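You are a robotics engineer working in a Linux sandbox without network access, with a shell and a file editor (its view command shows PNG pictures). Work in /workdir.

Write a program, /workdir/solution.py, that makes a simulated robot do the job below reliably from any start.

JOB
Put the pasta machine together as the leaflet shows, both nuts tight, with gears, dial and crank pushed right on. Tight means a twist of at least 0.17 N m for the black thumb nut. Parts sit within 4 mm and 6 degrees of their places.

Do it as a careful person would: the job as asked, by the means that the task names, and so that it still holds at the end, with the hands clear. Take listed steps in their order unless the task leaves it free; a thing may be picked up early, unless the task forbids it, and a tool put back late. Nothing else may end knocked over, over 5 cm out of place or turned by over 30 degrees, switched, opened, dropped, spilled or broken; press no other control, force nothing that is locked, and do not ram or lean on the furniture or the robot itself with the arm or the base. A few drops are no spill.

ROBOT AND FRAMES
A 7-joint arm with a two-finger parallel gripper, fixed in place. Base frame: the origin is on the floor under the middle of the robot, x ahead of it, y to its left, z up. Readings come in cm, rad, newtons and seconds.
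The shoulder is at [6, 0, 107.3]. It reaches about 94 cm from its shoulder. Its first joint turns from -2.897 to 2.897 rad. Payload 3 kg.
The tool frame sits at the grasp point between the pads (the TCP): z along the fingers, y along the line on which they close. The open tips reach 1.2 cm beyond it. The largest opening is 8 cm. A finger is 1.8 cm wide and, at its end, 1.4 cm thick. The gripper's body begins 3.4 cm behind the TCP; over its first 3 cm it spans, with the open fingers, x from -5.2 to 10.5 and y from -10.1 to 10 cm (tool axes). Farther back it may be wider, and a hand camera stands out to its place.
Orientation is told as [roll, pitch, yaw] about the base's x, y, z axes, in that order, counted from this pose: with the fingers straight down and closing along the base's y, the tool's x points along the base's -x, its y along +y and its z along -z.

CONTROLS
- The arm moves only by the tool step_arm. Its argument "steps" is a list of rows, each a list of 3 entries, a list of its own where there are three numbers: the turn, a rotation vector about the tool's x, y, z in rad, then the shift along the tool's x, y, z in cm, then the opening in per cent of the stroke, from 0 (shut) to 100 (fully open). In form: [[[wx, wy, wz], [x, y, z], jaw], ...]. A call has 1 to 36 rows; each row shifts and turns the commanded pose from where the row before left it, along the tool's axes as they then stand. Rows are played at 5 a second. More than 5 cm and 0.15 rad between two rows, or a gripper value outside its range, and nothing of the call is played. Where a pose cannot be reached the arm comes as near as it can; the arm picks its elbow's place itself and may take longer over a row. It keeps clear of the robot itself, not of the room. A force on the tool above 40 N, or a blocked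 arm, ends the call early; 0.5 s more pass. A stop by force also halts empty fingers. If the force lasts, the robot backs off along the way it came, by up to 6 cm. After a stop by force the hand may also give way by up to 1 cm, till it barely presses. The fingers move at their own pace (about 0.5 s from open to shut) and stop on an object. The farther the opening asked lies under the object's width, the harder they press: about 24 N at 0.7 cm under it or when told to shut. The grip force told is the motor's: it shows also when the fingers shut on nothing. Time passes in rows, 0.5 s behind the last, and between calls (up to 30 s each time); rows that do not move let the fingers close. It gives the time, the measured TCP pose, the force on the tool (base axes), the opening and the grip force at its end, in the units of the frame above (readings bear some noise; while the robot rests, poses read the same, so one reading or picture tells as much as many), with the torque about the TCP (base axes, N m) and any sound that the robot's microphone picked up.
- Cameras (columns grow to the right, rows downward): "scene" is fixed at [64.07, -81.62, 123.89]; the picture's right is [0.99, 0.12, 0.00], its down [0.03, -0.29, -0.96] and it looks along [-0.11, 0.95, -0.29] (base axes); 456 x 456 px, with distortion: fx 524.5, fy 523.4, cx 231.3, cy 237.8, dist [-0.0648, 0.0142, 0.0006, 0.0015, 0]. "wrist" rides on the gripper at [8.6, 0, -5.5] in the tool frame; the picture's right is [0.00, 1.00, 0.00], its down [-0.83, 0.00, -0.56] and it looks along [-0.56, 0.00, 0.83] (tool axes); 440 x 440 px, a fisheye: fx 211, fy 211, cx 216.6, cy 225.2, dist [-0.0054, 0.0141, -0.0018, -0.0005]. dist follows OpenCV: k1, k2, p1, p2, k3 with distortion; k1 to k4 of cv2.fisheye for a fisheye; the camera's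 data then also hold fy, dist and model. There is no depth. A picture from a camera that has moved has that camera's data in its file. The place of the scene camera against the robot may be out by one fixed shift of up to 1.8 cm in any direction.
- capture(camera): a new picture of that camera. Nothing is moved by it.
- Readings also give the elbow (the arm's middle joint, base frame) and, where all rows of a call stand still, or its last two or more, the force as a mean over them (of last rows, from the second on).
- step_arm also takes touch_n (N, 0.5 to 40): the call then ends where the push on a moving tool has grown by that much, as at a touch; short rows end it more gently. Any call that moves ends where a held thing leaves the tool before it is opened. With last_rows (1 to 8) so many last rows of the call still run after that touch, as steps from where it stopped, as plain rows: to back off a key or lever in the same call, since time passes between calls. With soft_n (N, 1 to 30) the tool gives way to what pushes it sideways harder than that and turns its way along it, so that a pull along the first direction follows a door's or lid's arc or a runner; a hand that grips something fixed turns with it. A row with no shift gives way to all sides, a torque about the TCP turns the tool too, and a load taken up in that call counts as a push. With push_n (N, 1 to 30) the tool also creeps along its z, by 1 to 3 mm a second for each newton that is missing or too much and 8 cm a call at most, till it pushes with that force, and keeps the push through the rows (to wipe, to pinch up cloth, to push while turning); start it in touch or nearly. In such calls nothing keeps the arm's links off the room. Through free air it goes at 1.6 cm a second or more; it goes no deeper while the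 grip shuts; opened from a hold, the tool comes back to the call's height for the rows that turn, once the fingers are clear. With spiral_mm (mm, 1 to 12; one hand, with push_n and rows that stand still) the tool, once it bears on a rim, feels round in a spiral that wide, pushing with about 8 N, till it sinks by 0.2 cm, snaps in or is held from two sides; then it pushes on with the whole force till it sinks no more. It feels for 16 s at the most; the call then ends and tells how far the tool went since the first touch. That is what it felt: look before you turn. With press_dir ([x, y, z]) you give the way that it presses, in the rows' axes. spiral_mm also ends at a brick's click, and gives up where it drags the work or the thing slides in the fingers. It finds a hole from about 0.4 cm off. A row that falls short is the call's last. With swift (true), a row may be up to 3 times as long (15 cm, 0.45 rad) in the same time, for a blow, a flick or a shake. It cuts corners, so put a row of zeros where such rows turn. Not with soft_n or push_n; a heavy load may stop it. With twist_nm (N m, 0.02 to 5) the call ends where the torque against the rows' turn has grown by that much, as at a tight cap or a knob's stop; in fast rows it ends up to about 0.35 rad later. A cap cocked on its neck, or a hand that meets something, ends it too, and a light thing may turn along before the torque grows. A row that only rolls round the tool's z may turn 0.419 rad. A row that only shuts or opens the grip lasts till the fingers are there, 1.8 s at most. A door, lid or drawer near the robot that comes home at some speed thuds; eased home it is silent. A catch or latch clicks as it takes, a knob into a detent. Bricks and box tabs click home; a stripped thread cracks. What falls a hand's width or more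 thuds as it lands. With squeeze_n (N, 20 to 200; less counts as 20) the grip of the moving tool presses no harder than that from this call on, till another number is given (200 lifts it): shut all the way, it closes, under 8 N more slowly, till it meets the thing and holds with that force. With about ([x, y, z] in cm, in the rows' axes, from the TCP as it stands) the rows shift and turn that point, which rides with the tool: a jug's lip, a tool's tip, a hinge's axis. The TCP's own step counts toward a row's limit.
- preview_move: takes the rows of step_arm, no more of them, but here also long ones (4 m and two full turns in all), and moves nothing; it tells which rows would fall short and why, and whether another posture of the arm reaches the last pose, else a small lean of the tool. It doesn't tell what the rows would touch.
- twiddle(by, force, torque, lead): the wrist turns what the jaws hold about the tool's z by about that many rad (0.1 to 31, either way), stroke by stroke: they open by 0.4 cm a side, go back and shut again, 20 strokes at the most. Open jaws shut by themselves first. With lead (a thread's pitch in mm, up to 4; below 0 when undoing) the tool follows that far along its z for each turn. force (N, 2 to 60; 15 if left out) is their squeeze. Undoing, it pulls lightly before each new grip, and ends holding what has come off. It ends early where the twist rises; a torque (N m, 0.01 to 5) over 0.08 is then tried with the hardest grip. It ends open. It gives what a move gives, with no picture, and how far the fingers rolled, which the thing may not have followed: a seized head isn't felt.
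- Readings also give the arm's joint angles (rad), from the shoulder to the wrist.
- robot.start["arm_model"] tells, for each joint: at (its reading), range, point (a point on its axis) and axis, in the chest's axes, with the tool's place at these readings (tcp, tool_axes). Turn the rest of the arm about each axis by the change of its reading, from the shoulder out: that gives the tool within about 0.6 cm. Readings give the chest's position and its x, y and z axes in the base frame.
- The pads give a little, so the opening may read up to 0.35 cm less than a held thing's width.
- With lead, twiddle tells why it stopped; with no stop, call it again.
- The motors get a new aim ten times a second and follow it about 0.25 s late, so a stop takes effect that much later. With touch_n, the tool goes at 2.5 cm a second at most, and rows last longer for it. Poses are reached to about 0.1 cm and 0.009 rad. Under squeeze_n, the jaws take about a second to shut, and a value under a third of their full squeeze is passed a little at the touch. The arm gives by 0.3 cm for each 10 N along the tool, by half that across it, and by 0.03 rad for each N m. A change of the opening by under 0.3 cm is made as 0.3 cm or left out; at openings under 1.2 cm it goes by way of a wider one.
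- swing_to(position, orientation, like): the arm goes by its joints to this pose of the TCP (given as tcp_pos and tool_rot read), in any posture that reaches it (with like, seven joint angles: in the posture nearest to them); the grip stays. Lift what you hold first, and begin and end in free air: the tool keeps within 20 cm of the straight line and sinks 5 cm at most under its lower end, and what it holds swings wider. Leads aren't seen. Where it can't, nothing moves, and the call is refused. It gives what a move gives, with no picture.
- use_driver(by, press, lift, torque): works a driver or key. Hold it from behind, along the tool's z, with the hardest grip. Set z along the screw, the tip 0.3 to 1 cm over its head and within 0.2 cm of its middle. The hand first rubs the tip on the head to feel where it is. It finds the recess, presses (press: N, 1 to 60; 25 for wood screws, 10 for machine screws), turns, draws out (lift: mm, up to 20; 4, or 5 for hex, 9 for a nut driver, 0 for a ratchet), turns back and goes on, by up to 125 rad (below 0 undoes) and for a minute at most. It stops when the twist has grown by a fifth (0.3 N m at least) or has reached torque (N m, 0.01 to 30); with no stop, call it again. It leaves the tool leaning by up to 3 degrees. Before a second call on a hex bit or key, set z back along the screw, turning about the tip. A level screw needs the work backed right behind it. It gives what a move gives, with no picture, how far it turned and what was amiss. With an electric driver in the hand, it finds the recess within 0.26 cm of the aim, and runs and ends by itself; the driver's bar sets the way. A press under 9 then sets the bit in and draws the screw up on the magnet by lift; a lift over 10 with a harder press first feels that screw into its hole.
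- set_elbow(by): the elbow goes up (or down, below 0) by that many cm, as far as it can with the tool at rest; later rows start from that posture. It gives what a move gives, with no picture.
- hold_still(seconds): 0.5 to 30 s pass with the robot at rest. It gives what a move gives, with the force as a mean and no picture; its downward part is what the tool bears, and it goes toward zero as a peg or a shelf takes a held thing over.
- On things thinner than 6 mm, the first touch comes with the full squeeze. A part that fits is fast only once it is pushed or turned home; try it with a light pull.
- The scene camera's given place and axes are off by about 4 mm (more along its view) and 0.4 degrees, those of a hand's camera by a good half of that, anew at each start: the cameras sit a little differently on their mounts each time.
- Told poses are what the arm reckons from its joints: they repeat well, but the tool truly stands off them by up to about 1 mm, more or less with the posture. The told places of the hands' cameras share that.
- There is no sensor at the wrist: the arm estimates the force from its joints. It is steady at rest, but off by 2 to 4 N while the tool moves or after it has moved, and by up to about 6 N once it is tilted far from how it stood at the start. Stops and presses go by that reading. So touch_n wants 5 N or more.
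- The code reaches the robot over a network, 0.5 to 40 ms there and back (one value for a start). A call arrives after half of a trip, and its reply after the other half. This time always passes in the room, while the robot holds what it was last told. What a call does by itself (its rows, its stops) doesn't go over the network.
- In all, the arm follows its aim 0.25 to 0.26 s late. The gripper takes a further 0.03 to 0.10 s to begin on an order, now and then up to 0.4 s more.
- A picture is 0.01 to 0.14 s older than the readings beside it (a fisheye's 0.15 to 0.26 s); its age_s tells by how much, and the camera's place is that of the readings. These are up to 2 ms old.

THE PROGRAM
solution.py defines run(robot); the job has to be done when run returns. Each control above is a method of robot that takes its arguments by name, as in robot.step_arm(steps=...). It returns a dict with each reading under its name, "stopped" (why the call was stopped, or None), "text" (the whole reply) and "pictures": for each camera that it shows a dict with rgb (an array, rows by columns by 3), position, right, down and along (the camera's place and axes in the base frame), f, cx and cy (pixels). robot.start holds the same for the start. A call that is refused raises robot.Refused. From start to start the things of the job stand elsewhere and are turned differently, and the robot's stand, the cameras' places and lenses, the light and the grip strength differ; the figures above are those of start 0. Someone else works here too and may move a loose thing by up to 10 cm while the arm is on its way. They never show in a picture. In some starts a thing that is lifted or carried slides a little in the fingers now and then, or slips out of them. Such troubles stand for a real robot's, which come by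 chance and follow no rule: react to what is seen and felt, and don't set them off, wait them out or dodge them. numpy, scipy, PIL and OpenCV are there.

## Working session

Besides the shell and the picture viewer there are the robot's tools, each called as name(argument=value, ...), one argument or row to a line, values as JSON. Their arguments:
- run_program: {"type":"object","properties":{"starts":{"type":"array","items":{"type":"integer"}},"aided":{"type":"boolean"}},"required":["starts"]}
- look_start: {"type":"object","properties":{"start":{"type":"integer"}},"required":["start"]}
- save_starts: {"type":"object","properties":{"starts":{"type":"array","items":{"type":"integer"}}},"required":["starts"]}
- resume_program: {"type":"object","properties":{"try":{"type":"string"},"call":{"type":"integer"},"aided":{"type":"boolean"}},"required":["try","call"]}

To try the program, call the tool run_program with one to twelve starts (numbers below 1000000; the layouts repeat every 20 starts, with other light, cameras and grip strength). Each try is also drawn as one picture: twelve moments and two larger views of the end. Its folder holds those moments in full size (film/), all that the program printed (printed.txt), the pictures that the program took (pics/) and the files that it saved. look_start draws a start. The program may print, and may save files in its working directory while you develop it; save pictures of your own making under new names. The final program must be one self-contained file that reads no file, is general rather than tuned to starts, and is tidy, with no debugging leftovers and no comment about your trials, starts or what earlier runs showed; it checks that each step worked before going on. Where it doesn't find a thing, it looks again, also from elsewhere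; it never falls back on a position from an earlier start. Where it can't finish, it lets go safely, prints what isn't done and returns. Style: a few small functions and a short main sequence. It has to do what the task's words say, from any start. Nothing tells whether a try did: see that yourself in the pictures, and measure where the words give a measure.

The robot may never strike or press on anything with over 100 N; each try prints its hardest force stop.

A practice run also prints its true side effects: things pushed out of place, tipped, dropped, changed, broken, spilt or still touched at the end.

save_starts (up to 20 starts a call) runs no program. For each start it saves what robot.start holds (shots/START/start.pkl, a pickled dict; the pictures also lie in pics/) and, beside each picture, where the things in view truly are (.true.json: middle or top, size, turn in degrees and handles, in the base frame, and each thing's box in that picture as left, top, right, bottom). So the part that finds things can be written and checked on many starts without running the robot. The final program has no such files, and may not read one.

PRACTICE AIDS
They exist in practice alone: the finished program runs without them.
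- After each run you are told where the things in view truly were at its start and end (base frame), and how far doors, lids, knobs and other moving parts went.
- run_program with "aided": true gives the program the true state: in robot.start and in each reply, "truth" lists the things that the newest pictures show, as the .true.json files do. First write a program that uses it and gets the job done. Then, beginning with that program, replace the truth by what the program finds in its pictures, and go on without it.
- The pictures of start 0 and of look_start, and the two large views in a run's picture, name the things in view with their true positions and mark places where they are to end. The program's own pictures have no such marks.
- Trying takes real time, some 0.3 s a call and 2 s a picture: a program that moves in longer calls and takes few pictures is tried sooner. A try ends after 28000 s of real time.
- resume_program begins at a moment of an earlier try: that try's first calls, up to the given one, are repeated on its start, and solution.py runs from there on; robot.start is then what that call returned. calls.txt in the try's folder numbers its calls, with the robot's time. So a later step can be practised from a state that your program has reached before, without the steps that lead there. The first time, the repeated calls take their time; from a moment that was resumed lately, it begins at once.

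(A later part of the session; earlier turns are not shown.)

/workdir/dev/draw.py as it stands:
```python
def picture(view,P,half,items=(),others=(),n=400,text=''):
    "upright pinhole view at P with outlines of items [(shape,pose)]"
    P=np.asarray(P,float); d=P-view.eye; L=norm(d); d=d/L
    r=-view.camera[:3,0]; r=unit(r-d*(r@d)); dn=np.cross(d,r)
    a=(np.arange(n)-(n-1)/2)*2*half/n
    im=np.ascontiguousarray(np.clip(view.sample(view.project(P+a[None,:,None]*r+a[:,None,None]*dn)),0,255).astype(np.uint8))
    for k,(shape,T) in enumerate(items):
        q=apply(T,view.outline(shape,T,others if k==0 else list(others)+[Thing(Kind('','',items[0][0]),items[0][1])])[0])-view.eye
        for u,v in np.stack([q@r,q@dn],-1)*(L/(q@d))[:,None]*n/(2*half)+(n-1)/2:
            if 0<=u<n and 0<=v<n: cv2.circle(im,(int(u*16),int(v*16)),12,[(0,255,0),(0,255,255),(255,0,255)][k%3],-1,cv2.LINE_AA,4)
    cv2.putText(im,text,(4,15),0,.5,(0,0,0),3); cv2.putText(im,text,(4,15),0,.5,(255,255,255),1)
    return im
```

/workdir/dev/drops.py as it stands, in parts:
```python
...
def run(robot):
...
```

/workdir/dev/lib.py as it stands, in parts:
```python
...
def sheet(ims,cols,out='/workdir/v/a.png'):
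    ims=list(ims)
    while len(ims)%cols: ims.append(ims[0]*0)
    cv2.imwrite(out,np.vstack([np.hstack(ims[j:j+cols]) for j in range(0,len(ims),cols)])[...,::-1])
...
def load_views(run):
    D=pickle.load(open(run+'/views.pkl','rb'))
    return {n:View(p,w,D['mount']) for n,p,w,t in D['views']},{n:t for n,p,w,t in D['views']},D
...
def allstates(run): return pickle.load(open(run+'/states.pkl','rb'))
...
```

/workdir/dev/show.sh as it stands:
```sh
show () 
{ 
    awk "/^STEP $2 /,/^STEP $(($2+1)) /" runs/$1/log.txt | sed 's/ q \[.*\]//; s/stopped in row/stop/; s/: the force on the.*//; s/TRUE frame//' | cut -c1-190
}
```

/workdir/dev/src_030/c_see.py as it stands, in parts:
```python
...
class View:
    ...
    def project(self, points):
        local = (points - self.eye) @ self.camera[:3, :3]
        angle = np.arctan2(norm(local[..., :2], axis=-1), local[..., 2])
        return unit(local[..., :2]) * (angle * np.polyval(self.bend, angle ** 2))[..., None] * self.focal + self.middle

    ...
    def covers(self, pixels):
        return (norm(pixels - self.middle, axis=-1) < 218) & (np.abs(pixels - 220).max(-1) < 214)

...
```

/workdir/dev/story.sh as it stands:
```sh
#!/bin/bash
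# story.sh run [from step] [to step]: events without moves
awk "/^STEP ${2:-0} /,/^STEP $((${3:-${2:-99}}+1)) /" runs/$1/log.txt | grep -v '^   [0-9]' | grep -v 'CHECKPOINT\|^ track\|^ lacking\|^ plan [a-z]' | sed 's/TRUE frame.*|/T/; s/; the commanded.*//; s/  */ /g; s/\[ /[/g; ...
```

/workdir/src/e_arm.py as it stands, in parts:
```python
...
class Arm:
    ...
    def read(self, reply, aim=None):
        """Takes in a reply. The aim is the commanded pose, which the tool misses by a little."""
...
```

```bash
cd /workdir; . dev/show.sh; cut -c1-230 runs/033_start214/log.txt | head -32; echo; show 033_start203 4 | grep -B4 SETBACK | head -30;  dev/story.sh 033_start203 4 | head -20; grep 'plan lower' runs/033_start203/log.txt | tail -4
```

```text
   2 t12 18  [ 37.97  -0.7  100.87] F [-0.2 -0.7 -1. ] w 8.0 0.1  q [ 0.26 -0.68 -0.3   2.85 -0.23  0.97  0.18]
   4 t14 6  [ 48.62  -0.98 100.88] F [-0.9 -0.5 -0.8] w 8.0 0.1  q [ 0.33 -0.3  -0.35  2.55 -0.13  0.88  0.1 ]
   6 t33 17  [44.52 -3.72 92.08] F [ 2.4 -0.6 -1. ] w 8.0 0.1  q [ 0.2  -0.16 -0.41  2.67  0.38  0.78  0.92]
   8 t38 19  [39.08 -0.33 94.11] F [-1.3 -2.2 -1.6] w 8.0 0.1 stopped in row 16: the arm was blocked (arm near the robot's body); th q [-0.69 -0.83  1.05  3.03  1.29  0.58 -0.44] out of reach, approached as far as the arm can: row
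 SETBACK stopped in row 16: the arm was blocked (arm near the robot's body); the commanded pose is now the measured one
   9 t39 5  [39.1  -0.15 94.15] F [-0.8 -0.2 -1. ] w 8.0 0.2  q [-0.69 -0.83  1.04  3.03  1.29  0.58 -0.44]
   10 t43 7 8 [37.67 -0.01 97.84] F [-1.5  1.3 -2.5] w 8.0 0.0  q [-0.93 -1.59  1.2   3.03  1.46  1.36 -0.48]
   12 t55 6  [37.65  0.08 96.62] F [ 0.6  0.9 -0.4] w 8.0 0.1  q [-1.13 -1.3   1.17  2.82  1.11  1.44 -0.46]
   13 t58 swing_to [37.68  0.06 96.64] [37.65  0.08 96.62] None q [-0.04 -0.58  0.04  2.92  0.04  0.8   0.34]
   14 t60 7  [ 37.96  -0.64 100.88] F [-0.7 -0.6 -1.1] w 8.0 0.0  q [ 0.02 -0.66 -0.04  2.85 -0.03  0.95  0.02]
   16 t62 6  [ 48.41  -0.8  100.87] F [-1.  -0.8 -0.9] w 8.0 0.0  q [ 0.03 -0.29 -0.04  2.56 -0.02  0.87  0.01]
   18 t83 17  [44.47 -3.74 92.07] F [ 2.1 -2.6 -0.2] w 8.0 0.1  q [-0.1  -0.15 -0.1   2.66  0.43  0.8   0.88]
   20 t87 19  [38.86 -0.03 94.17] F [-1.  -0.8 -0.8] w 8.0 0.1  q [-0.77 -1.    1.18  3.03  1.41  0.73 -0.52] out of reach, approached as far as the arm can: row 16 (row 16: the arm would meet the robot's body; short by 0.4 cm and
   21 t87 6  [38.86 -0.03 94.27] F [-0.5  0.  -1. ] w 8.0 0.0  q [-0.77 -1.    1.17  3.03  1.4   0.73 -0.52] out of reach, approached as far as the arm can: row 1 (row 1: the arm would meet the robot's body; short by 0.5 cm and 0.
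   22 t88 5  [38.85 -0.07 94.26] F [-0.2 -1.1 -2.7] w 8.0 0.0 stopped in row 2: the arm was blocked (arm near the robot's body); the q [-0.77 -1.    1.17  3.03  1.4   0.73 -0.51] out of reach, approached as far as the arm can: row
 SETBACK stopped in row 2: the arm was blocked (arm near the robot's body); the commanded pose is now the measured one
   23 t90 5  [38.86 -0.03 94.27] F [-0.4 -0.3 -3. ] w 8.0 0.1  q [-0.77 -1.    1.17  3.03  1.4   0.73 -0.52]
   24 t91 7 8 [38.86 -0.03 94.27] F [-0.2 -0.4 -3.1] w 8.0 0.0  q [-0.77 -1.    1.17  3.03  1.4   0.73 -0.52] out of reach, approached as far as the arm can: row 1 (row 1: the arm would meet the robot's body; short by 0.8 cm and 0
   26 t100 6  [38.86 -0.03 94.27] F [-0.3 -0.2 -3. ] w 8.0 0.2  q [-0.77 -1.    1.17  3.03  1.4   0.73 -0.52] out of reach, approached as far as the arm can: row 1 (row 1: the arm would meet the robot's body; short by 0.5 cm and 0
   27 t101 10  [38.86 -0.03 94.27] F [-0.2 -0.2 -2.9] w 8.0 0.1  q [-0.77 -1.    1.17  3.03  1.4   0.73 -0.52] out of reach, approached as far as the arm can: row 1 (row 1: the arm would meet the robot's body; short by 1.0 cm and 
 SETBACK the arm can't get there
   28 t103 5  [38.86 -0.03 94.27] F [-0.1 -0.3 -3.2] w 8.0 0.0  q [-0.77 -1.    1.17  3.03  1.4   0.73 -0.52]
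   29 t103 7 8 [38.86 -0.03 94.27] F [-0.2 -0.2 -3. ] w 8.0 0.0  q [-0.77 -1.    1.17  3.03  1.4   0.73 -0.52] out of reach, approached as far as the arm can: row 1 (row 1: the arm would meet the robot's body; short by 0.8 cm and 
   31 t112 6  [38.86 -0.03 94.27] F [ 0.  -0.3 -3.1] w 8.0 0.0  q [-0.77 -1.    1.17  3.03  1.4   0.73 -0.52] out of reach, approached as far as the arm can: row 1 (row 1: the arm would meet the robot's body; short by 0.5 cm and 0
   32 t113 10  [38.86 -0.03 94.27] F [-0.1 -0.2 -3. ] w 8.0 0.0  q [-0.77 -1.    1.17  3.03  1.4   0.73 -0.52] out of reach, approached as far as the arm can: row 1 (row 1: the arm would meet the robot's body; short by 1.0 cm and 
 SETBACK the arm can't get there
   33 t115 5  [38.86 -0.03 94.27] F [-0.2 -0.2 -3. ] w 8.0 0.0  q [-0.77 -1.    1.17  3.03  1.4   0.73 -0.52]
   34 t116 7 8 [38.86 -0.03 94.27] F [ 0.  -0.3 -3.2] w 8.0 0.1  q [-0.77 -1.    1.17  3.03  1.4   0.73 -0.52] out of reach, approached as far as the arm can: row 1 (row 1: the arm would meet the robot's body; short by 0.8 cm and 
   36 t124 6  [38.86 -0.03 94.27] F [-0.1 -0.2 -2.9] w 8.0 0.0  q [-0.77 -1.    1.17  3.03  1.4   0.73 -0.52] out of reach, approached as far as the arm can: row 1 (row 1: the arm would meet the robot's body; short by 0.5 cm and 0
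   37 t125 10  [38.86 -0.03 94.27] F [-0.1 -0.1 -3. ] w 8.0 0.0  q [-0.77 -1.    1.17  3.03  1.4   0.73 -0.52] out of reach, approached as far as the arm can: row 1 (row 1: the arm would meet the robot's body; short by 1.0 cm and 
 SETBACK the arm can't get there
Traceback (most recent call last):

   328 t862 28  [28.78 36.7  91.47] F [-1.4  2.2  0.9] w 7.96 0.1 
   329 t868 15 8 [28.76 36.75 79.16] F [-1.5  2.   1.2] w 7.96 0.1 
   331 t870 6 8 [31.03 36.73 76.82] F [-0.6  2.9 -1.2] w 7.96 0.1 
   332 t872 3 8 [31.11 36.75 76.74] F [-0.9  3.6 -0.8] w 7.96 0.0 stop 2
 SETBACK something is in the way
--
   343 t902 28  [28.63 36.69 91.51] F [-1.   2.8 -1. ] w 7.96 0.0 
   344 t907 15 8 [28.65 36.73 79.08] F [0.  1.3 0.1] w 7.96 0.2 
   346 t910 6 8 [30.85 36.65 76.86] F [-0.7  0.7  0.9] w 7.96 0.1 
   347 t911 3 8 [31.13 36.76 76.73] F [-1.   1.1  0.1] w 7.96 0.0 stop 2
 SETBACK something is in the way
--
   380 t1017 18  [29.69 36.7  91.3 ] F [-1.4  0.7 -0.3] w 7.96 0.1 
   381 t1024 14 8 [29.63 36.68 79.99] F [-1.   2.  -0.1] w 7.96 0.1 
   383 t1027 6 8 [31.23 36.62 77.07] F [-1.7  1.3  0.2] w 7.96 0.1 
   384 t1028 3 8 [31.38 36.74 76.79] F [-2.6  1.3  0.6] w 7.96 0.0 stop 2
 SETBACK something is in the way
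--
   397 t1060 28  [28.65 36.72 91.46] F [-1.4  1.8 -0.2] w 7.96 0.0 
   398 t1066 15 8 [28.62 36.7  79.12] F [-0.4  2.6  0.4] w 7.96 0.2 
   400 t1068 6 8 [30.92 36.66 76.95] F [-1.3  2.7 -0.3] w 7.96 0.1 
   401 t1069 3 8 [30.99 36.67 76.76] F [-1.4  2.1  1.1] w 7.96 0.0 stop 2
 SETBACK something is in the way
--
   412 t1100 18  [29.66 36.66 91.27] F [-1.7  1.6  0.3] w 7.96 0.2 
   413 t1108 14 8 [29.63 36.73 80.01] F [-0.8  1.7  1.4] w 7.96 0.1 
   415 t1110 6 8 [31.26 36.74 77.08] F [-1.   2.4  0.2] w 7.96 0.1 
   416 t1111 3 8 [31.37 36.76 76.79] F [-0.5  1.8  0.3] w 7.96 0.1 stop 2
 SETBACK something is in the way
STEP 4 lower bearing
 plan NONE lower bearing
 locate lower bearing [32.4 36.71 75.49] sc 0.69 tilt 90.0
 plan NONE lower bearing
 detour w 7.2 tilt 90->15 lean 45->30 [39.87 41.94 75.9 ]
 SETBACK something is in the way
 plan NONE lower bearing
 locate lower bearing [32.4 36.71 75.46] sc 0.73 tilt 90.0
 plan NONE lower bearing
 detour w 7.2 tilt 90->15 lean 45->30 [44.12 49.19 75.9 ]
 SETBACK something is in the way
 seek [(([32.19, 36.82, 75.73]), 0.36)]
 locate lower bearing [32.39 36.72 75.52] sc 0.68 tilt 90.0
 plan NONE lower bearing
 detour w 7.2 tilt 90->15 lean 30->45 [44.12 49.19 75.9 ]
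 SETBACK something is in the way
 plan NONE lower bearing
 locate lower bearing [32.41 36.7 75.46] sc 0.71 tilt 90.0
 plan NONE lower bearing
 detour w 7.2 tilt 90->15 lean 45->30 [39.87 41.94 75.9 ]
 plan lower bearing w 1.1 tcp in part [-0.   0.   0.9] picktilt 0 room 1.00 lean [-0.  0.] cam [-0.  1.] end [-7.8  -0.    6.25]
 plan lower bearing w 1.1 tcp in part [-0.   0.   0.9] picktilt 1 room 1.00 lean [0. 0.] cam [-0.  1.] end [-7.8  -0.    6.25]
 plan lower bearing w 1.1 tcp in part [-0.   0.   0.9] picktilt 0 room 1.00 lean [0. 0.] cam [-0.  1.] end [-7.8  -0.    6.25]
 plan lower bearing w 1.1 tcp in part [-0.   0.   1.2] picktilt 7 room 0.82 lean [ 0. -0.] cam [ 0. -1.] end [7.8  0.   6.25]
```

```bash
cd /workdir; . dev/show.sh; echo C; dev/story.sh 033_start218 7 8 | head -32; echo D; dev/story.sh 033_start205 6 | head -12; echo E; dev/story.sh 033_start204 15 | head -8;  show 033_start204 15 | grep -B3 'SETBACK some' | head -10; grep 'plan dial' runs/033_start204/log.txt | tail -2; echo F; dev/story.sh 033_start204 16 | head -8; dev/story.sh 033_start209 16 | head -14
```

```text
C
STEP 7 upper bearing
 locate upper bearing [26.9 51.84 76.57] sc 0.82 tilt 0.0
 DROPPED upper bearing at [-13.82 0.61 14.72]
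 SETBACK the part has slipped out of the fingers
 plan NONE upper bearing
 locate upper bearing [34.2 45.82 75.38] sc 0.74 tilt 90.0
 locate upper bearing [34.12 45.8 75.51] sc 0.78 tilt 90.0
 plan NONE upper bearing
 detour w 7.2 tilt 90->15 lean 45->30 [49.14 17.34 75.9 ]
 put_down [49.14 17.34 75.9 ] up [0.26 0. 0.97]
 locate upper bearing [49.15 17.25 75.78] sc 0.83 tilt 0.0
 plan NONE upper bearing
 detour w 7.2 tilt 0->0 lean 0->0 [26.9 51.81 76.57]
 SETBACK the upper bearing has moved
 plan NONE upper bearing
 locate upper bearing [23.97 74.7 76.57] sc 0.62 tilt 0.0
 INSPECT upper bearing off [0.02 -0.01 -0.05] [0.3 0.1 0.3] sc 0.94 0.89 [46.4 34.86 74.5 ] T [-7.93 -0.01 6.2 ] y181 t0; [-7.86 -0.08 8.7 ] y181 t0; [7.72 0.09 6.2 ] y0 
STEP 8 upper bearing
 plan NONE upper bearing
 locate upper bearing [49.14 17.25 75.71] sc 0.84 tilt 0.0
 plan NONE upper bearing
 detour w 7.2 tilt 0->0 lean 0->0 [26.9 51.81 76.57]
 SETBACK the upper bearing has moved
 plan NONE upper bearing
 locate upper bearing [49.19 17.26 75.67] sc 0.87 tilt 0.0
 plan NONE upper bearing
 detour w 7.2 tilt 0->0 lean 0->0 [26.9 51.81 76.57]
 SETBACK the upper bearing has moved
 seek [(([46.36, 39.73, 77.99]), 0.73)]
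 plan NONE upper bearing
 locate upper bearing [46.73 39.11 77.41] sc 0.72 tilt 79.0
 plan NONE upper bearing
D
STEP 6 roller
 locate roller [83.16 21.4 76.92] sc 0.83 tilt 0.0
 DROPPED roller at [-0.11 2. 12.58]
 SETBACK the part has slipped out of the fingers
 locate roller [71.27 53.77 76.9 ] sc 0.71 tilt 0.0
 locate roller [80.91 46.87 76.9 ] sc 0.72 tilt 0.0
 plan NONE roller
 detour NONE
 SETBACK the roller can't be gripped as it lies
 plan NONE roller
 locate roller [77.78 49.41 76.91] sc 0.71 tilt 0.0
 plan NONE roller
E
STEP 15 dial
 locate dial [13.48 53.32 77.18] sc 0.84 tilt 0.0
 DROPPED dial at [-14.06 1.81 8.07]
 SETBACK the part has slipped out of the fingers
 locate dial [33.89 47.04 75.96] sc 0.81 tilt 90.0
 locate dial [33.87 47.05 75.91] sc 0.78 tilt 90.0
 plan NONE dial
 detour w 3.2 tilt 90->15 lean 45->30 [26.01 36.13 76.41]
   590 t1697 15 8 [35.42 49.91 78.9 ] F [-0.7 -0.7  0.2] w 3.8 0.0 
   592 t1700 6 8 [34.36 48.02 76.76] F [-1.1  2.7  1.8] w 3.8 0.3 
   593 t1701 3 8 [34.37 47.93 76.77] F [-0.7 -1.1  1.1] w 3.78 0.1 stop 2
 SETBACK something is in the way
--
   605 t1733 15 8 [35.39 50.14 79.1 ] F [-0.8 -0.8 -0.1] w 3.99 0.0 
   607 t1735 6 8 [34.4  48.11 76.9 ] F [-0.9 -0.7  0.3] w 3.99 0.1 
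   608 t1737 3 8 [34.36 47.93 76.75] F [-1.2  0.6 -0.1] w 3.99 0.0 stop 2
 SETBACK something is in the way
--
 plan dial w 3.2 tcp in part [-0.41  0.    0.77] picktilt 15 room 0.35 lean [-15.  29.] cam [1. 0.] end [-10.07   1.35   7.42]
 plan dial w 3.2 tcp in part [-0.41  0.   -0.77] picktilt 15 room 1.00 lean [-15.  29.] cam [1. 0.] end [-10.07   1.35   7.42]
F
STEP 16 crank
 locate crank [17.2 59.38 76.84] sc 0.78 tilt 0.0
 DROPPED crank at [-15.43 3.64 7.54]
 SETBACK the part has slipped out of the fingers
 locate crank [36.63 42.95 75.34] sc 0.69 tilt 0.0
 locate crank [36.64 42.96 75.27] sc 0.71 tilt 0.0
 plan NONE crank
 detour NONE
STEP 16 crank
 locate crank [11.6 68.67 76.94] sc 0.79 tilt 4.0
 SETBACK the part has slipped out of the fingers
 SETBACK the crank is not where it was
 seek [(([62.45, 62.61, 78.29]), 0.51)]
 plan NONE crank
 locate crank [62.43 62.38 78.52] sc 0.52 tilt 17.0
 plan NONE crank
 detour NONE
 SETBACK the crank can't be gripped as it lies
 seek [(([49.25, 57.84, 86.75]), 0.55)]
 locate crank [63.39 60.02 76.76] sc 0.49 tilt 17.0
 plan NONE crank
 detour NONE
```

```bash
cd /workdir; . dev/show.sh; show 033_start209 16 | head -22; cat > dev/t30.py <<'E'
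exec(open('/workdir/dev/lib.py').read())
def shots(run,step,P,half,k=2,after=0):
    S=allstates(run); V,T,D=load_views(run); P=np.array(P,float); hi=S[step+1]['call'] if step+1 in S else 1e9
    vs=[n for n in sorted(V) if S[step]['call']+after<n<hi and V[n].covers(V[n].project(P)) and norm(V[n].eye-P)<32][:k]
    return [picture(V[n],P,half,[],[],360,'%s %d'%(run[-3:],n)) for n in vs]
if __name__=='__main__':
  R='runs/033_start'
  sheet(shots(R+'203',4,(32.3,36.7,75.3),9)+shots(R+'218',8,(49,17.3,75.7),9,3)[1:]+shots(R+'205',6,(49.6,34.7,81.9),12,2,11)+shots(R+'204',15,(33.9,47.1,75.9),9,2,12)+shots(R+'204',16,(39,43.6,75.3),10,2,12)+shots(R+'209',16,(13.3,70.3,76.9),9,4)[2:],4)
E
python3 dev/t30.py
```

```text
STEP 16 crank real 2901 cpu 525
 plan crank w 1.57 tcp in part [-1.38  4.8   0.29] picktilt 15 room 0.60 lean [-15.  -0.] cam [1. 0.] end [-12.5   -1.35   7.42]
   625 t1755 31  [18.19 63.66 91.76] F [-1.1  1.4  1.3] w 7.98 0.1  heard: thud
   627 t1758 10  [ 5.03 73.91 91.52] F [-2.1 -0.4  2.5] w 7.98 0.0 
 locate crank [11.6  68.67 76.94] sc 0.79 tilt 4.0
 plan crank w 1.57 tcp in part [-1.38  4.8   0.29] picktilt 19 room 0.55 lean [-15.  -0.] cam [1. 0.] end [-12.5   -1.35   7.42]
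   629 t1771 16  [12.99 73.91 91.26] F [-3.8  0.1  2.6] w 2.73 0.1 
   630 t1776 13 8 [12.94 73.85 80.96] F [-1.5  2.   0.3] w 2.73 0.0 
   632 t1778 6 8 [13.7  73.15 77.95] F [-1.4  2.2  2.7] w 2.73 0.1 
   633 t1780 3 8 [13.93 72.99 77.13] F [-1.8  2.5  2.1] w 2.73 0.0 
   634 t1781 5  [13.92 72.99 77.13] F [-1.7  2.3  1.8] w 1.5 39.8 
 SETBACK the part has slipped out of the fingers
   635 t1783 5  [13.91 73.   77.15] F [-1.3  2.4  1.5] w 2.2 0.1 
   636 t1786 7 8 [12.97 73.72 80.94] F [-1.5  0.2  0. ] w 2.2 0.0 
   637 t1792 28  [40.   45.48 91.35] F [-1.1  3.1  1.8] w 7.98 0.0 
   639 t1794 9  [54.07 48.05 91.33] F [-2.4  0.9  2.2] w 7.98 0.0 
 plan crank w 1.57 tcp in part [ 1.54 -0.15  0.56] picktilt 24 room 0.23 lean [-15. -29.] cam [ 1. -0.] end [-12.5   -1.35   7.42]
   641 t1799 14  [18.23 63.65 91.53] F [-2.4  0.4  0.9] w 7.98 0.1 
   643 t1801 10  [ 5.16 73.89 91.54] F [-1.8  0.5  0.6] w 7.98 0.0 
 SETBACK the crank is not where it was
   645 t1833 5  [ 5.17 73.89 91.55] F [-1.7  0.4  0.8] w 7.98 0.1 
   646 t1835 7 8 [ 5.15 73.89 95.53] F [-1.5  1.7  0.2] w 7.98 0.1 
```

```bash
cd /workdir; ls; wc src/*; cat src/a_geo.py src/b_parts.py
```

```text
__pycache__
dev
pics
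runs
shots
solution.py
src
start0
v
  138   715  5537 src/a_geo.py
  101   729  5246 src/b_parts.py
  163  1182  9174 src/c_see.py
  201  1408 10918 src/d_find.py
  144   902  7147 src/e_arm.py
  129   903  6334 src/f_plan.py
   33   282  1695 src/g_steps.py
  172  1082  9150 src/h_job.py
  294  1760 15008 src/i_work.py
    9    63   544 src/z_main.py
 1384  9026 70753 total
"""Assembles the pasta machine in the leaflet's order, guided by the wrist camera.

Lengths are in cm, angles in rad, forces in N. Poses are 4 x 4 matrices in the base frame.
"""
from contextlib import suppress
from dataclasses import dataclass
from functools import cached_property, lru_cache, partial
from itertools import product

import cv2
import numpy as np
from numpy.linalg import inv, norm
from scipy.ndimage import maximum_filter1d
from scipy.spatial import ConvexHull
from scipy.spatial.transform import Rotation

X, Y, Z = np.eye(3)
DEGREE = np.pi / 180


class Setback(Exception):
    """A step did not work out."""


# ---------------------------------------------------------------- geometry

def unit(vectors):
    return vectors / (norm(vectors, axis=-1, keepdims=True) + 1e-12)


def dot(a, b):
    return (a * b).sum(-1)


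def pose(place=(0, 0, 0), rotation=np.eye(3)):
    matrix = np.eye(4)
    matrix[:3, :3], matrix[:3, 3] = rotation, place
    return matrix


def turn(vector, place=(0, 0, 0)):
    """The pose that is turned by a rotation vector."""
    return pose(place, Rotation.from_rotvec(vector).as_matrix())


def rotvec(matrix):
    return Rotation.from_matrix(matrix[:3, :3]).as_rotvec()


def tipping(start, end):
    """The shortest rotation vector from one direction to another."""
    return unit(np.cross(start + 1e-9 * Y, end)) * np.arccos(np.clip(start @ end, -1, 1))


def apply(matrix, points):
    return np.asarray(points) @ matrix[:3, :3].T + matrix[:3, 3]


def box(x, y, z):
    """Corners of a box; each span is a pair, or a half width about zero."""
    return np.array(list(product(*(span if np.ndim(span) else (-span, span) for span in (x, y, z)))), float)


def rod(axis, span, radius, at=(0, 0, 0)):
    """Corners of a cylinder along a coordinate axis."""
    angle = np.arange(24) * np.pi / 12
    ring = radius * (np.outer(np.cos(angle), np.roll(axis, 1)) + np.outer(np.sin(angle), np.roll(axis, 2)))
    return np.vstack([ring + axis * end + at for end in span])


def mirrored(corners, *axes):
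    pieces = [corners]
    for axis in axes:
        pieces += [piece * (1 - 2 * axis) for piece in pieces]
    return pieces


class Solid:
    """A union of convex pieces, with points sampled along its edges."""

    def __init__(self, *pieces, spacing=0.25):
        hulls = [ConvexHull(piece) for piece in pieces]
        planes = [np.unique(hull.equations.round(6) + 0.0, axis=0) for hull in hulls]
        self.pieces, self.corners = pieces, np.vstack(pieces)
        self.radius = norm(self.corners, axis=1).max()
        self.planes = np.vstack(planes)
        self.first = np.cumsum([0] + [len(each) for each in planes[:-1]])
        edges = np.array([row for hull in hulls for row in self.sample(hull, spacing)]).transpose(1, 0, 2)
        point, _, one, two = edges
        buried = np.maximum(self.depth(point + 0.02 * one - 0.01 * two), self.depth(point + 0.02 * two - 0.01 * one))
        self.edges = edges[:, buried < 0]
        self.skin = np.vstack([self.corners, self.edges[0, ::2]])

    @staticmethod
    def sample(hull, spacing):
        """Yields points on a hull's edges, each with the edge's direction and its two faces' normals."""
        for face, others in enumerate(hull.neighbors):
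            for corner, other in enumerate(others):
                one, two = hull.equations[[face, other], :3]
                if face < other and one @ two < 0.9999:
                    a, b = hull.points[np.delete(hull.simplices[face], corner)]
                    count = max(1, round(norm(b - a) / spacing))
                    yield from ([a + (b - a) * (n + 0.5) / count, unit(b - a), one, two] for n in range(count))

    def depth(self, points):
        """How deep points lie inside (negative: outside)."""
        height = self.planes[:, :3] @ points.T + self.planes[:, 3:]
        return -np.maximum.reduceat(height, self.first).min(0)

    def hides(self, eye, points):
        """Which points are hidden from the eye."""
        slope = self.planes[:, :3] @ (points - eye).T + 1e-12
        crossing = -(self.planes[:, :3] @ eye + self.planes[:, 3] + 0.01)[:, None] / slope
        enter = np.maximum.reduceat(np.where(slope < 0, crossing, 0), self.first)
        leave = np.minimum.reduceat(np.where(slope > 0, crossing, 1), self.first)
        return (enter < leave).any(0)

    def outline(self, eye):
        """The edge points that the eye sees, their directions, and which lie on a silhouette."""
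        point, tangent, one, two = self.edges
        sees_one, sees_two = dot(eye - point, one) > 0, dot(eye - point, two) > 0
        keep = np.where(dot(one, two) > 0.9, sees_one ^ sees_two, sees_one | sees_two)
        keep[keep] = ~self.hides(eye, point[keep])
        return point[keep], tangent[keep], (sees_one ^ sees_two)[keep]


@lru_cache(None)
def hand(width, whole=True):
    """The gripper in the tool frame; the whole of it includes the camera and the wrist."""
    half = width / 2
    pad = np.vstack([box(0.9, (half, half + 1.35), [1.2]), box(0.9, (half, half + 1.6), [-0.6])])
    knuckle = np.vstack([box(1.05, (half + 0.25, half + 1.65), [-0.6]), box(1.05, (half + 0.25, half + 2.8), (-2.2, -3.4))])
    front = [*mirrored(pad, Y), *mirrored(knuckle, Y), np.vstack([box(1.85, 10.1, (-3.4, -4)), box(2.4, 10.1, (-9, -10))])]
    rest = [box((-5.2, -2), 1.7, (-4.6, -10)), box((7.7, 10.5), 1.4, (-4.7, -8)),
            box((2, 7.7), 1.4, (-6.5, -10)), box(5, 5, (-10.5, -30))]
    return Solid(*front, *rest * whole, spacing=0.5)


# ---------------------------------------------------------------- the parts

TABLE, BOARD = 74.5, 75.3
STUDS = [(7.8, -4.1, 0), (-7.8, 4.1, 0)]
FLANGES = mirrored(box((0.55, 0.82), (2.72, 3.57), 1.23), X, Y)
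BEARING = [box(0.55, 2.98, (-1.23, 0.78)), box(0.55, 0.83, (0.78, 1.23)),
           *mirrored(box(0.55, (1.87, 2.98), (0.78, 1.23)), Y), *FLANGES]
EDGE_PINCHES = [((0, 0, 0), Z, 2.46), *(((x, 0, 0.3), Y, 7.2) for x in (0, -0.4, 0.4))]
HALF_TURN = [pose(), turn(Z * np.pi)]


def spun(axis, step=15):
    return [turn(axis * angle * DEGREE) for angle in range(0, 360, step)]


@dataclass(eq=False)
class Kind:
    """A sort of part: how it looks, how it may lie and where it may be pinched."""
    name: str
    colour: str
    shape: Solid
    pinches: tuple = ()         # each a point, the closing direction and the width
    ups: tuple = (Z,)           # its directions that may point up at rest, the usual one first
    twins: tuple = (pose(),)    # the turns that make no difference to it
    base: float = 0             # how high over the table it comes, if it comes level
    fixture: tuple = ()         # the stand that it comes on


@dataclass(eq=False)
class Thing:
    kind: Kind
    pose: np.ndarray
    score: float = 0

    @property
    def shape(self):
        return self.kind.shape

    @property
    def place(self):
        return self.pose[:3, 3]

    @property
    def bottom(self):
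        return apply(self.pose, self.shape.corners)[:, 2].min()

    @property
    def tilt(self):
        """How far it is from upright."""
        return np.arccos(min(1, max((self.pose @ twin)[2, 2] for twin in self.kind.twins)))


FRAME = Kind("frame", "red", Solid(
    box(9.96, 6.44, (0.11, 1.2)), *mirrored(box((7.32, 8.28), 4.97, (1.2, 5)), X),
    *mirrored(np.vstack([box((7.32, 8.28), (3.06, 4.97), (5, 9.75)), box((7.32, 8.28), (3.2, 4.97), (9.75, 10.01))]), X, Y),
    *(rod(Z, (10.01, 12.05), 0.3, stud) for stud in STUDS),
    *mirrored(box((6.64, 7.32), (1.25, 1.5), (3.65, 4.78)), X, Y),
    *mirrored(box((6.64, 7.32), (2.1, 2.36), (3.65, 4.78)), X, Y)))
CATCHER = Kind("flour catcher", "grey", Solid(
    box(6.38, 4.96, (0, 0.15)), *mirrored(box(6.38, (4.83, 4.96), (0.15, 1.55)), Y),
    *mirrored(box((6.25, 6.38), 4.83, (0.15, 1.55)), X), box(1.45, (-5.58, -4.96), (0.4, 2.57))),
    [((0, -5.22, 1.5), Y, 0.75), ((0, 4.92, 1.25), Y, 0.15), ((3.2, -4.92, 1.25), Y, 0.15), ((-3.2, -4.92, 1.25), Y, 0.15)],
    base=0.8)
WIPER = Kind("wiper", "yellow", Solid(box(7.2, 0.2, 1.1)),
             [pinch for x in (0, -2.5, 2.5, -5, 5) for pinch in (((x, 0, 0.7), Y, 0.4), ((x, 0.25, 0), Z, 2.2))],
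             (Z, Y), base=0.8, fixture=[box(5, 0.7, (-1.1, -0.3))])
LOWER = Kind("lower bearing", "black", Solid(*BEARING, spacing=0.15),
             [((0, 0, 0.6), X, 1.1), *EDGE_PINCHES], (Z, X, -X, -Z), HALF_TURN)
UPPER = Kind("upper bearing", "white", Solid(*(piece * (1, 1, -1) for piece in BEARING), spacing=0.15),
             [((0, 0, 0.85), X, 1.1), *EDGE_PINCHES], (Z, X, -X, -Z), HALF_TURN)
ROLLER = Kind("roller", "grey", Solid(rod(X, (-6.8, 6.8), 1.25), rod(X, (-11, 11), 0.4), spacing=0.35),
              [((0, 0, 0), Y, 2.5)], twins=spun(X), base=1.15,
              fixture=mirrored(box((4.2, 5.6), 1.4, (-1.65, -0.7)), X))
COVER = Kind("cover", "grey", Solid(
    *mirrored(box((6.82, 8.8), 5.1, 0.3), X), *mirrored(box(6.82, (1.3, 2.6), 0.3), Y),
    *mirrored(box((5.57, 6.82), 1.3, 0.3), X), *(rod(Z, (-0.3, 0.33), 0.38, stud) for stud in STUDS)),
    [((0, 0, 0), Y, 5.2), ((0, 0, 0.2), Y, 5.2), ((0, 0, -0.2), Y, 5.2)], (Z, -Z), base=1.6)
NUT = Kind("thumb nut", "black", Solid(
    rod(Z, (-0.16, 0.8), 1.28), rod(Z, (-0.8, -0.16), 0.65), rod(Z, (0, 0.83), 0.36), spacing=0.15),
    [((0, 0, 0.3), Y, 2.55), ((0, 0, -0.1), Y, 2.55)], (Z, X, -Z), spun(Z))
HOPPER = Kind("hopper", "red", Solid(
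    *mirrored(box(5.5, (2.12, 2.4), (0.19, 1.9)), Y),
    *mirrored(np.vstack([box(5.5, (2.12, 2.4), (0.18, 0.19)), box(5.5, (0.7, 1.38), (-1.25, -1.24))]), Y),
    *mirrored(np.vstack([box((5.22, 5.5), 2.12, (0.19, 1.9)), box((5.22, 5.5), 0.7, (-1.9, -1.24))]), X),
    *mirrored(box(5.5, (0.7, 0.92), (-1.9, -1.24)), Y)),
    [((0, 0, 1.3), Y, 4.8), ((5.36, 0, 1.3), X, 0.28), ((-5.36, 0, 1.3), X, 0.28)],
    (Z, unit(Z + 1.41 * Y), unit(Z - 1.41 * Y), Y, -Y), base=0.8)
GEAR = Kind("gear", "brass", Solid(
    rod(X, (-1.1, 0.1), 1.28), rod(X, (0.1, 1.1), 0.75), rod(X, (-1.13, 1.13), 0.43), spacing=0.15),
    [((1.25, 0, 0), Y, 1.5), ((-0.3, 0, 0), Y, 2.55)], (Z, X, -X), spun(X), 1.12, [box((-1.1, 0.1), 1.3, (-1.65, -0.8))])
DIAL = Kind("dial", "blue", Solid(rod(X, (-1.4, 1.4), 1.6), rod(X, (0, 1.43), 0.48), spacing=0.15),
            [((-0.2, 0, 0), Y, 3.2)], (Z, -X, X), spun(X), 1.1, [box(1, 1.6, (-1.9, -1))])
CRANK = Kind("crank", "plain", Solid(
    rod(X, (0.1, 3.87), 0.8), rod(X, (1.5, 3.9), 0.46), box((0.1, 0.6), (0, 5), 0.56),
    rod(X, (-3.85, 0.1), 0.77, (0, 4.8, 0)), spacing=0.15),
    [(point, spin[:3, 1], 1.57) for point in ((-1.3, 4.8, 0), (1.7, 0, 0)) for spin in spun(X)[:12]],
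    (Z, unit(Z - 0.3 * Y), unit(Z + 0.3 * Y), -Z))
LAID_OUT = {CATCHER: 1, COVER: 1, ROLLER: 2, HOPPER: 1, DIAL: 1, CRANK: 1, WIPER: 2, GEAR: 2}
STREWN = {LOWER: 2, UPPER: 2, NUT: 2}
```

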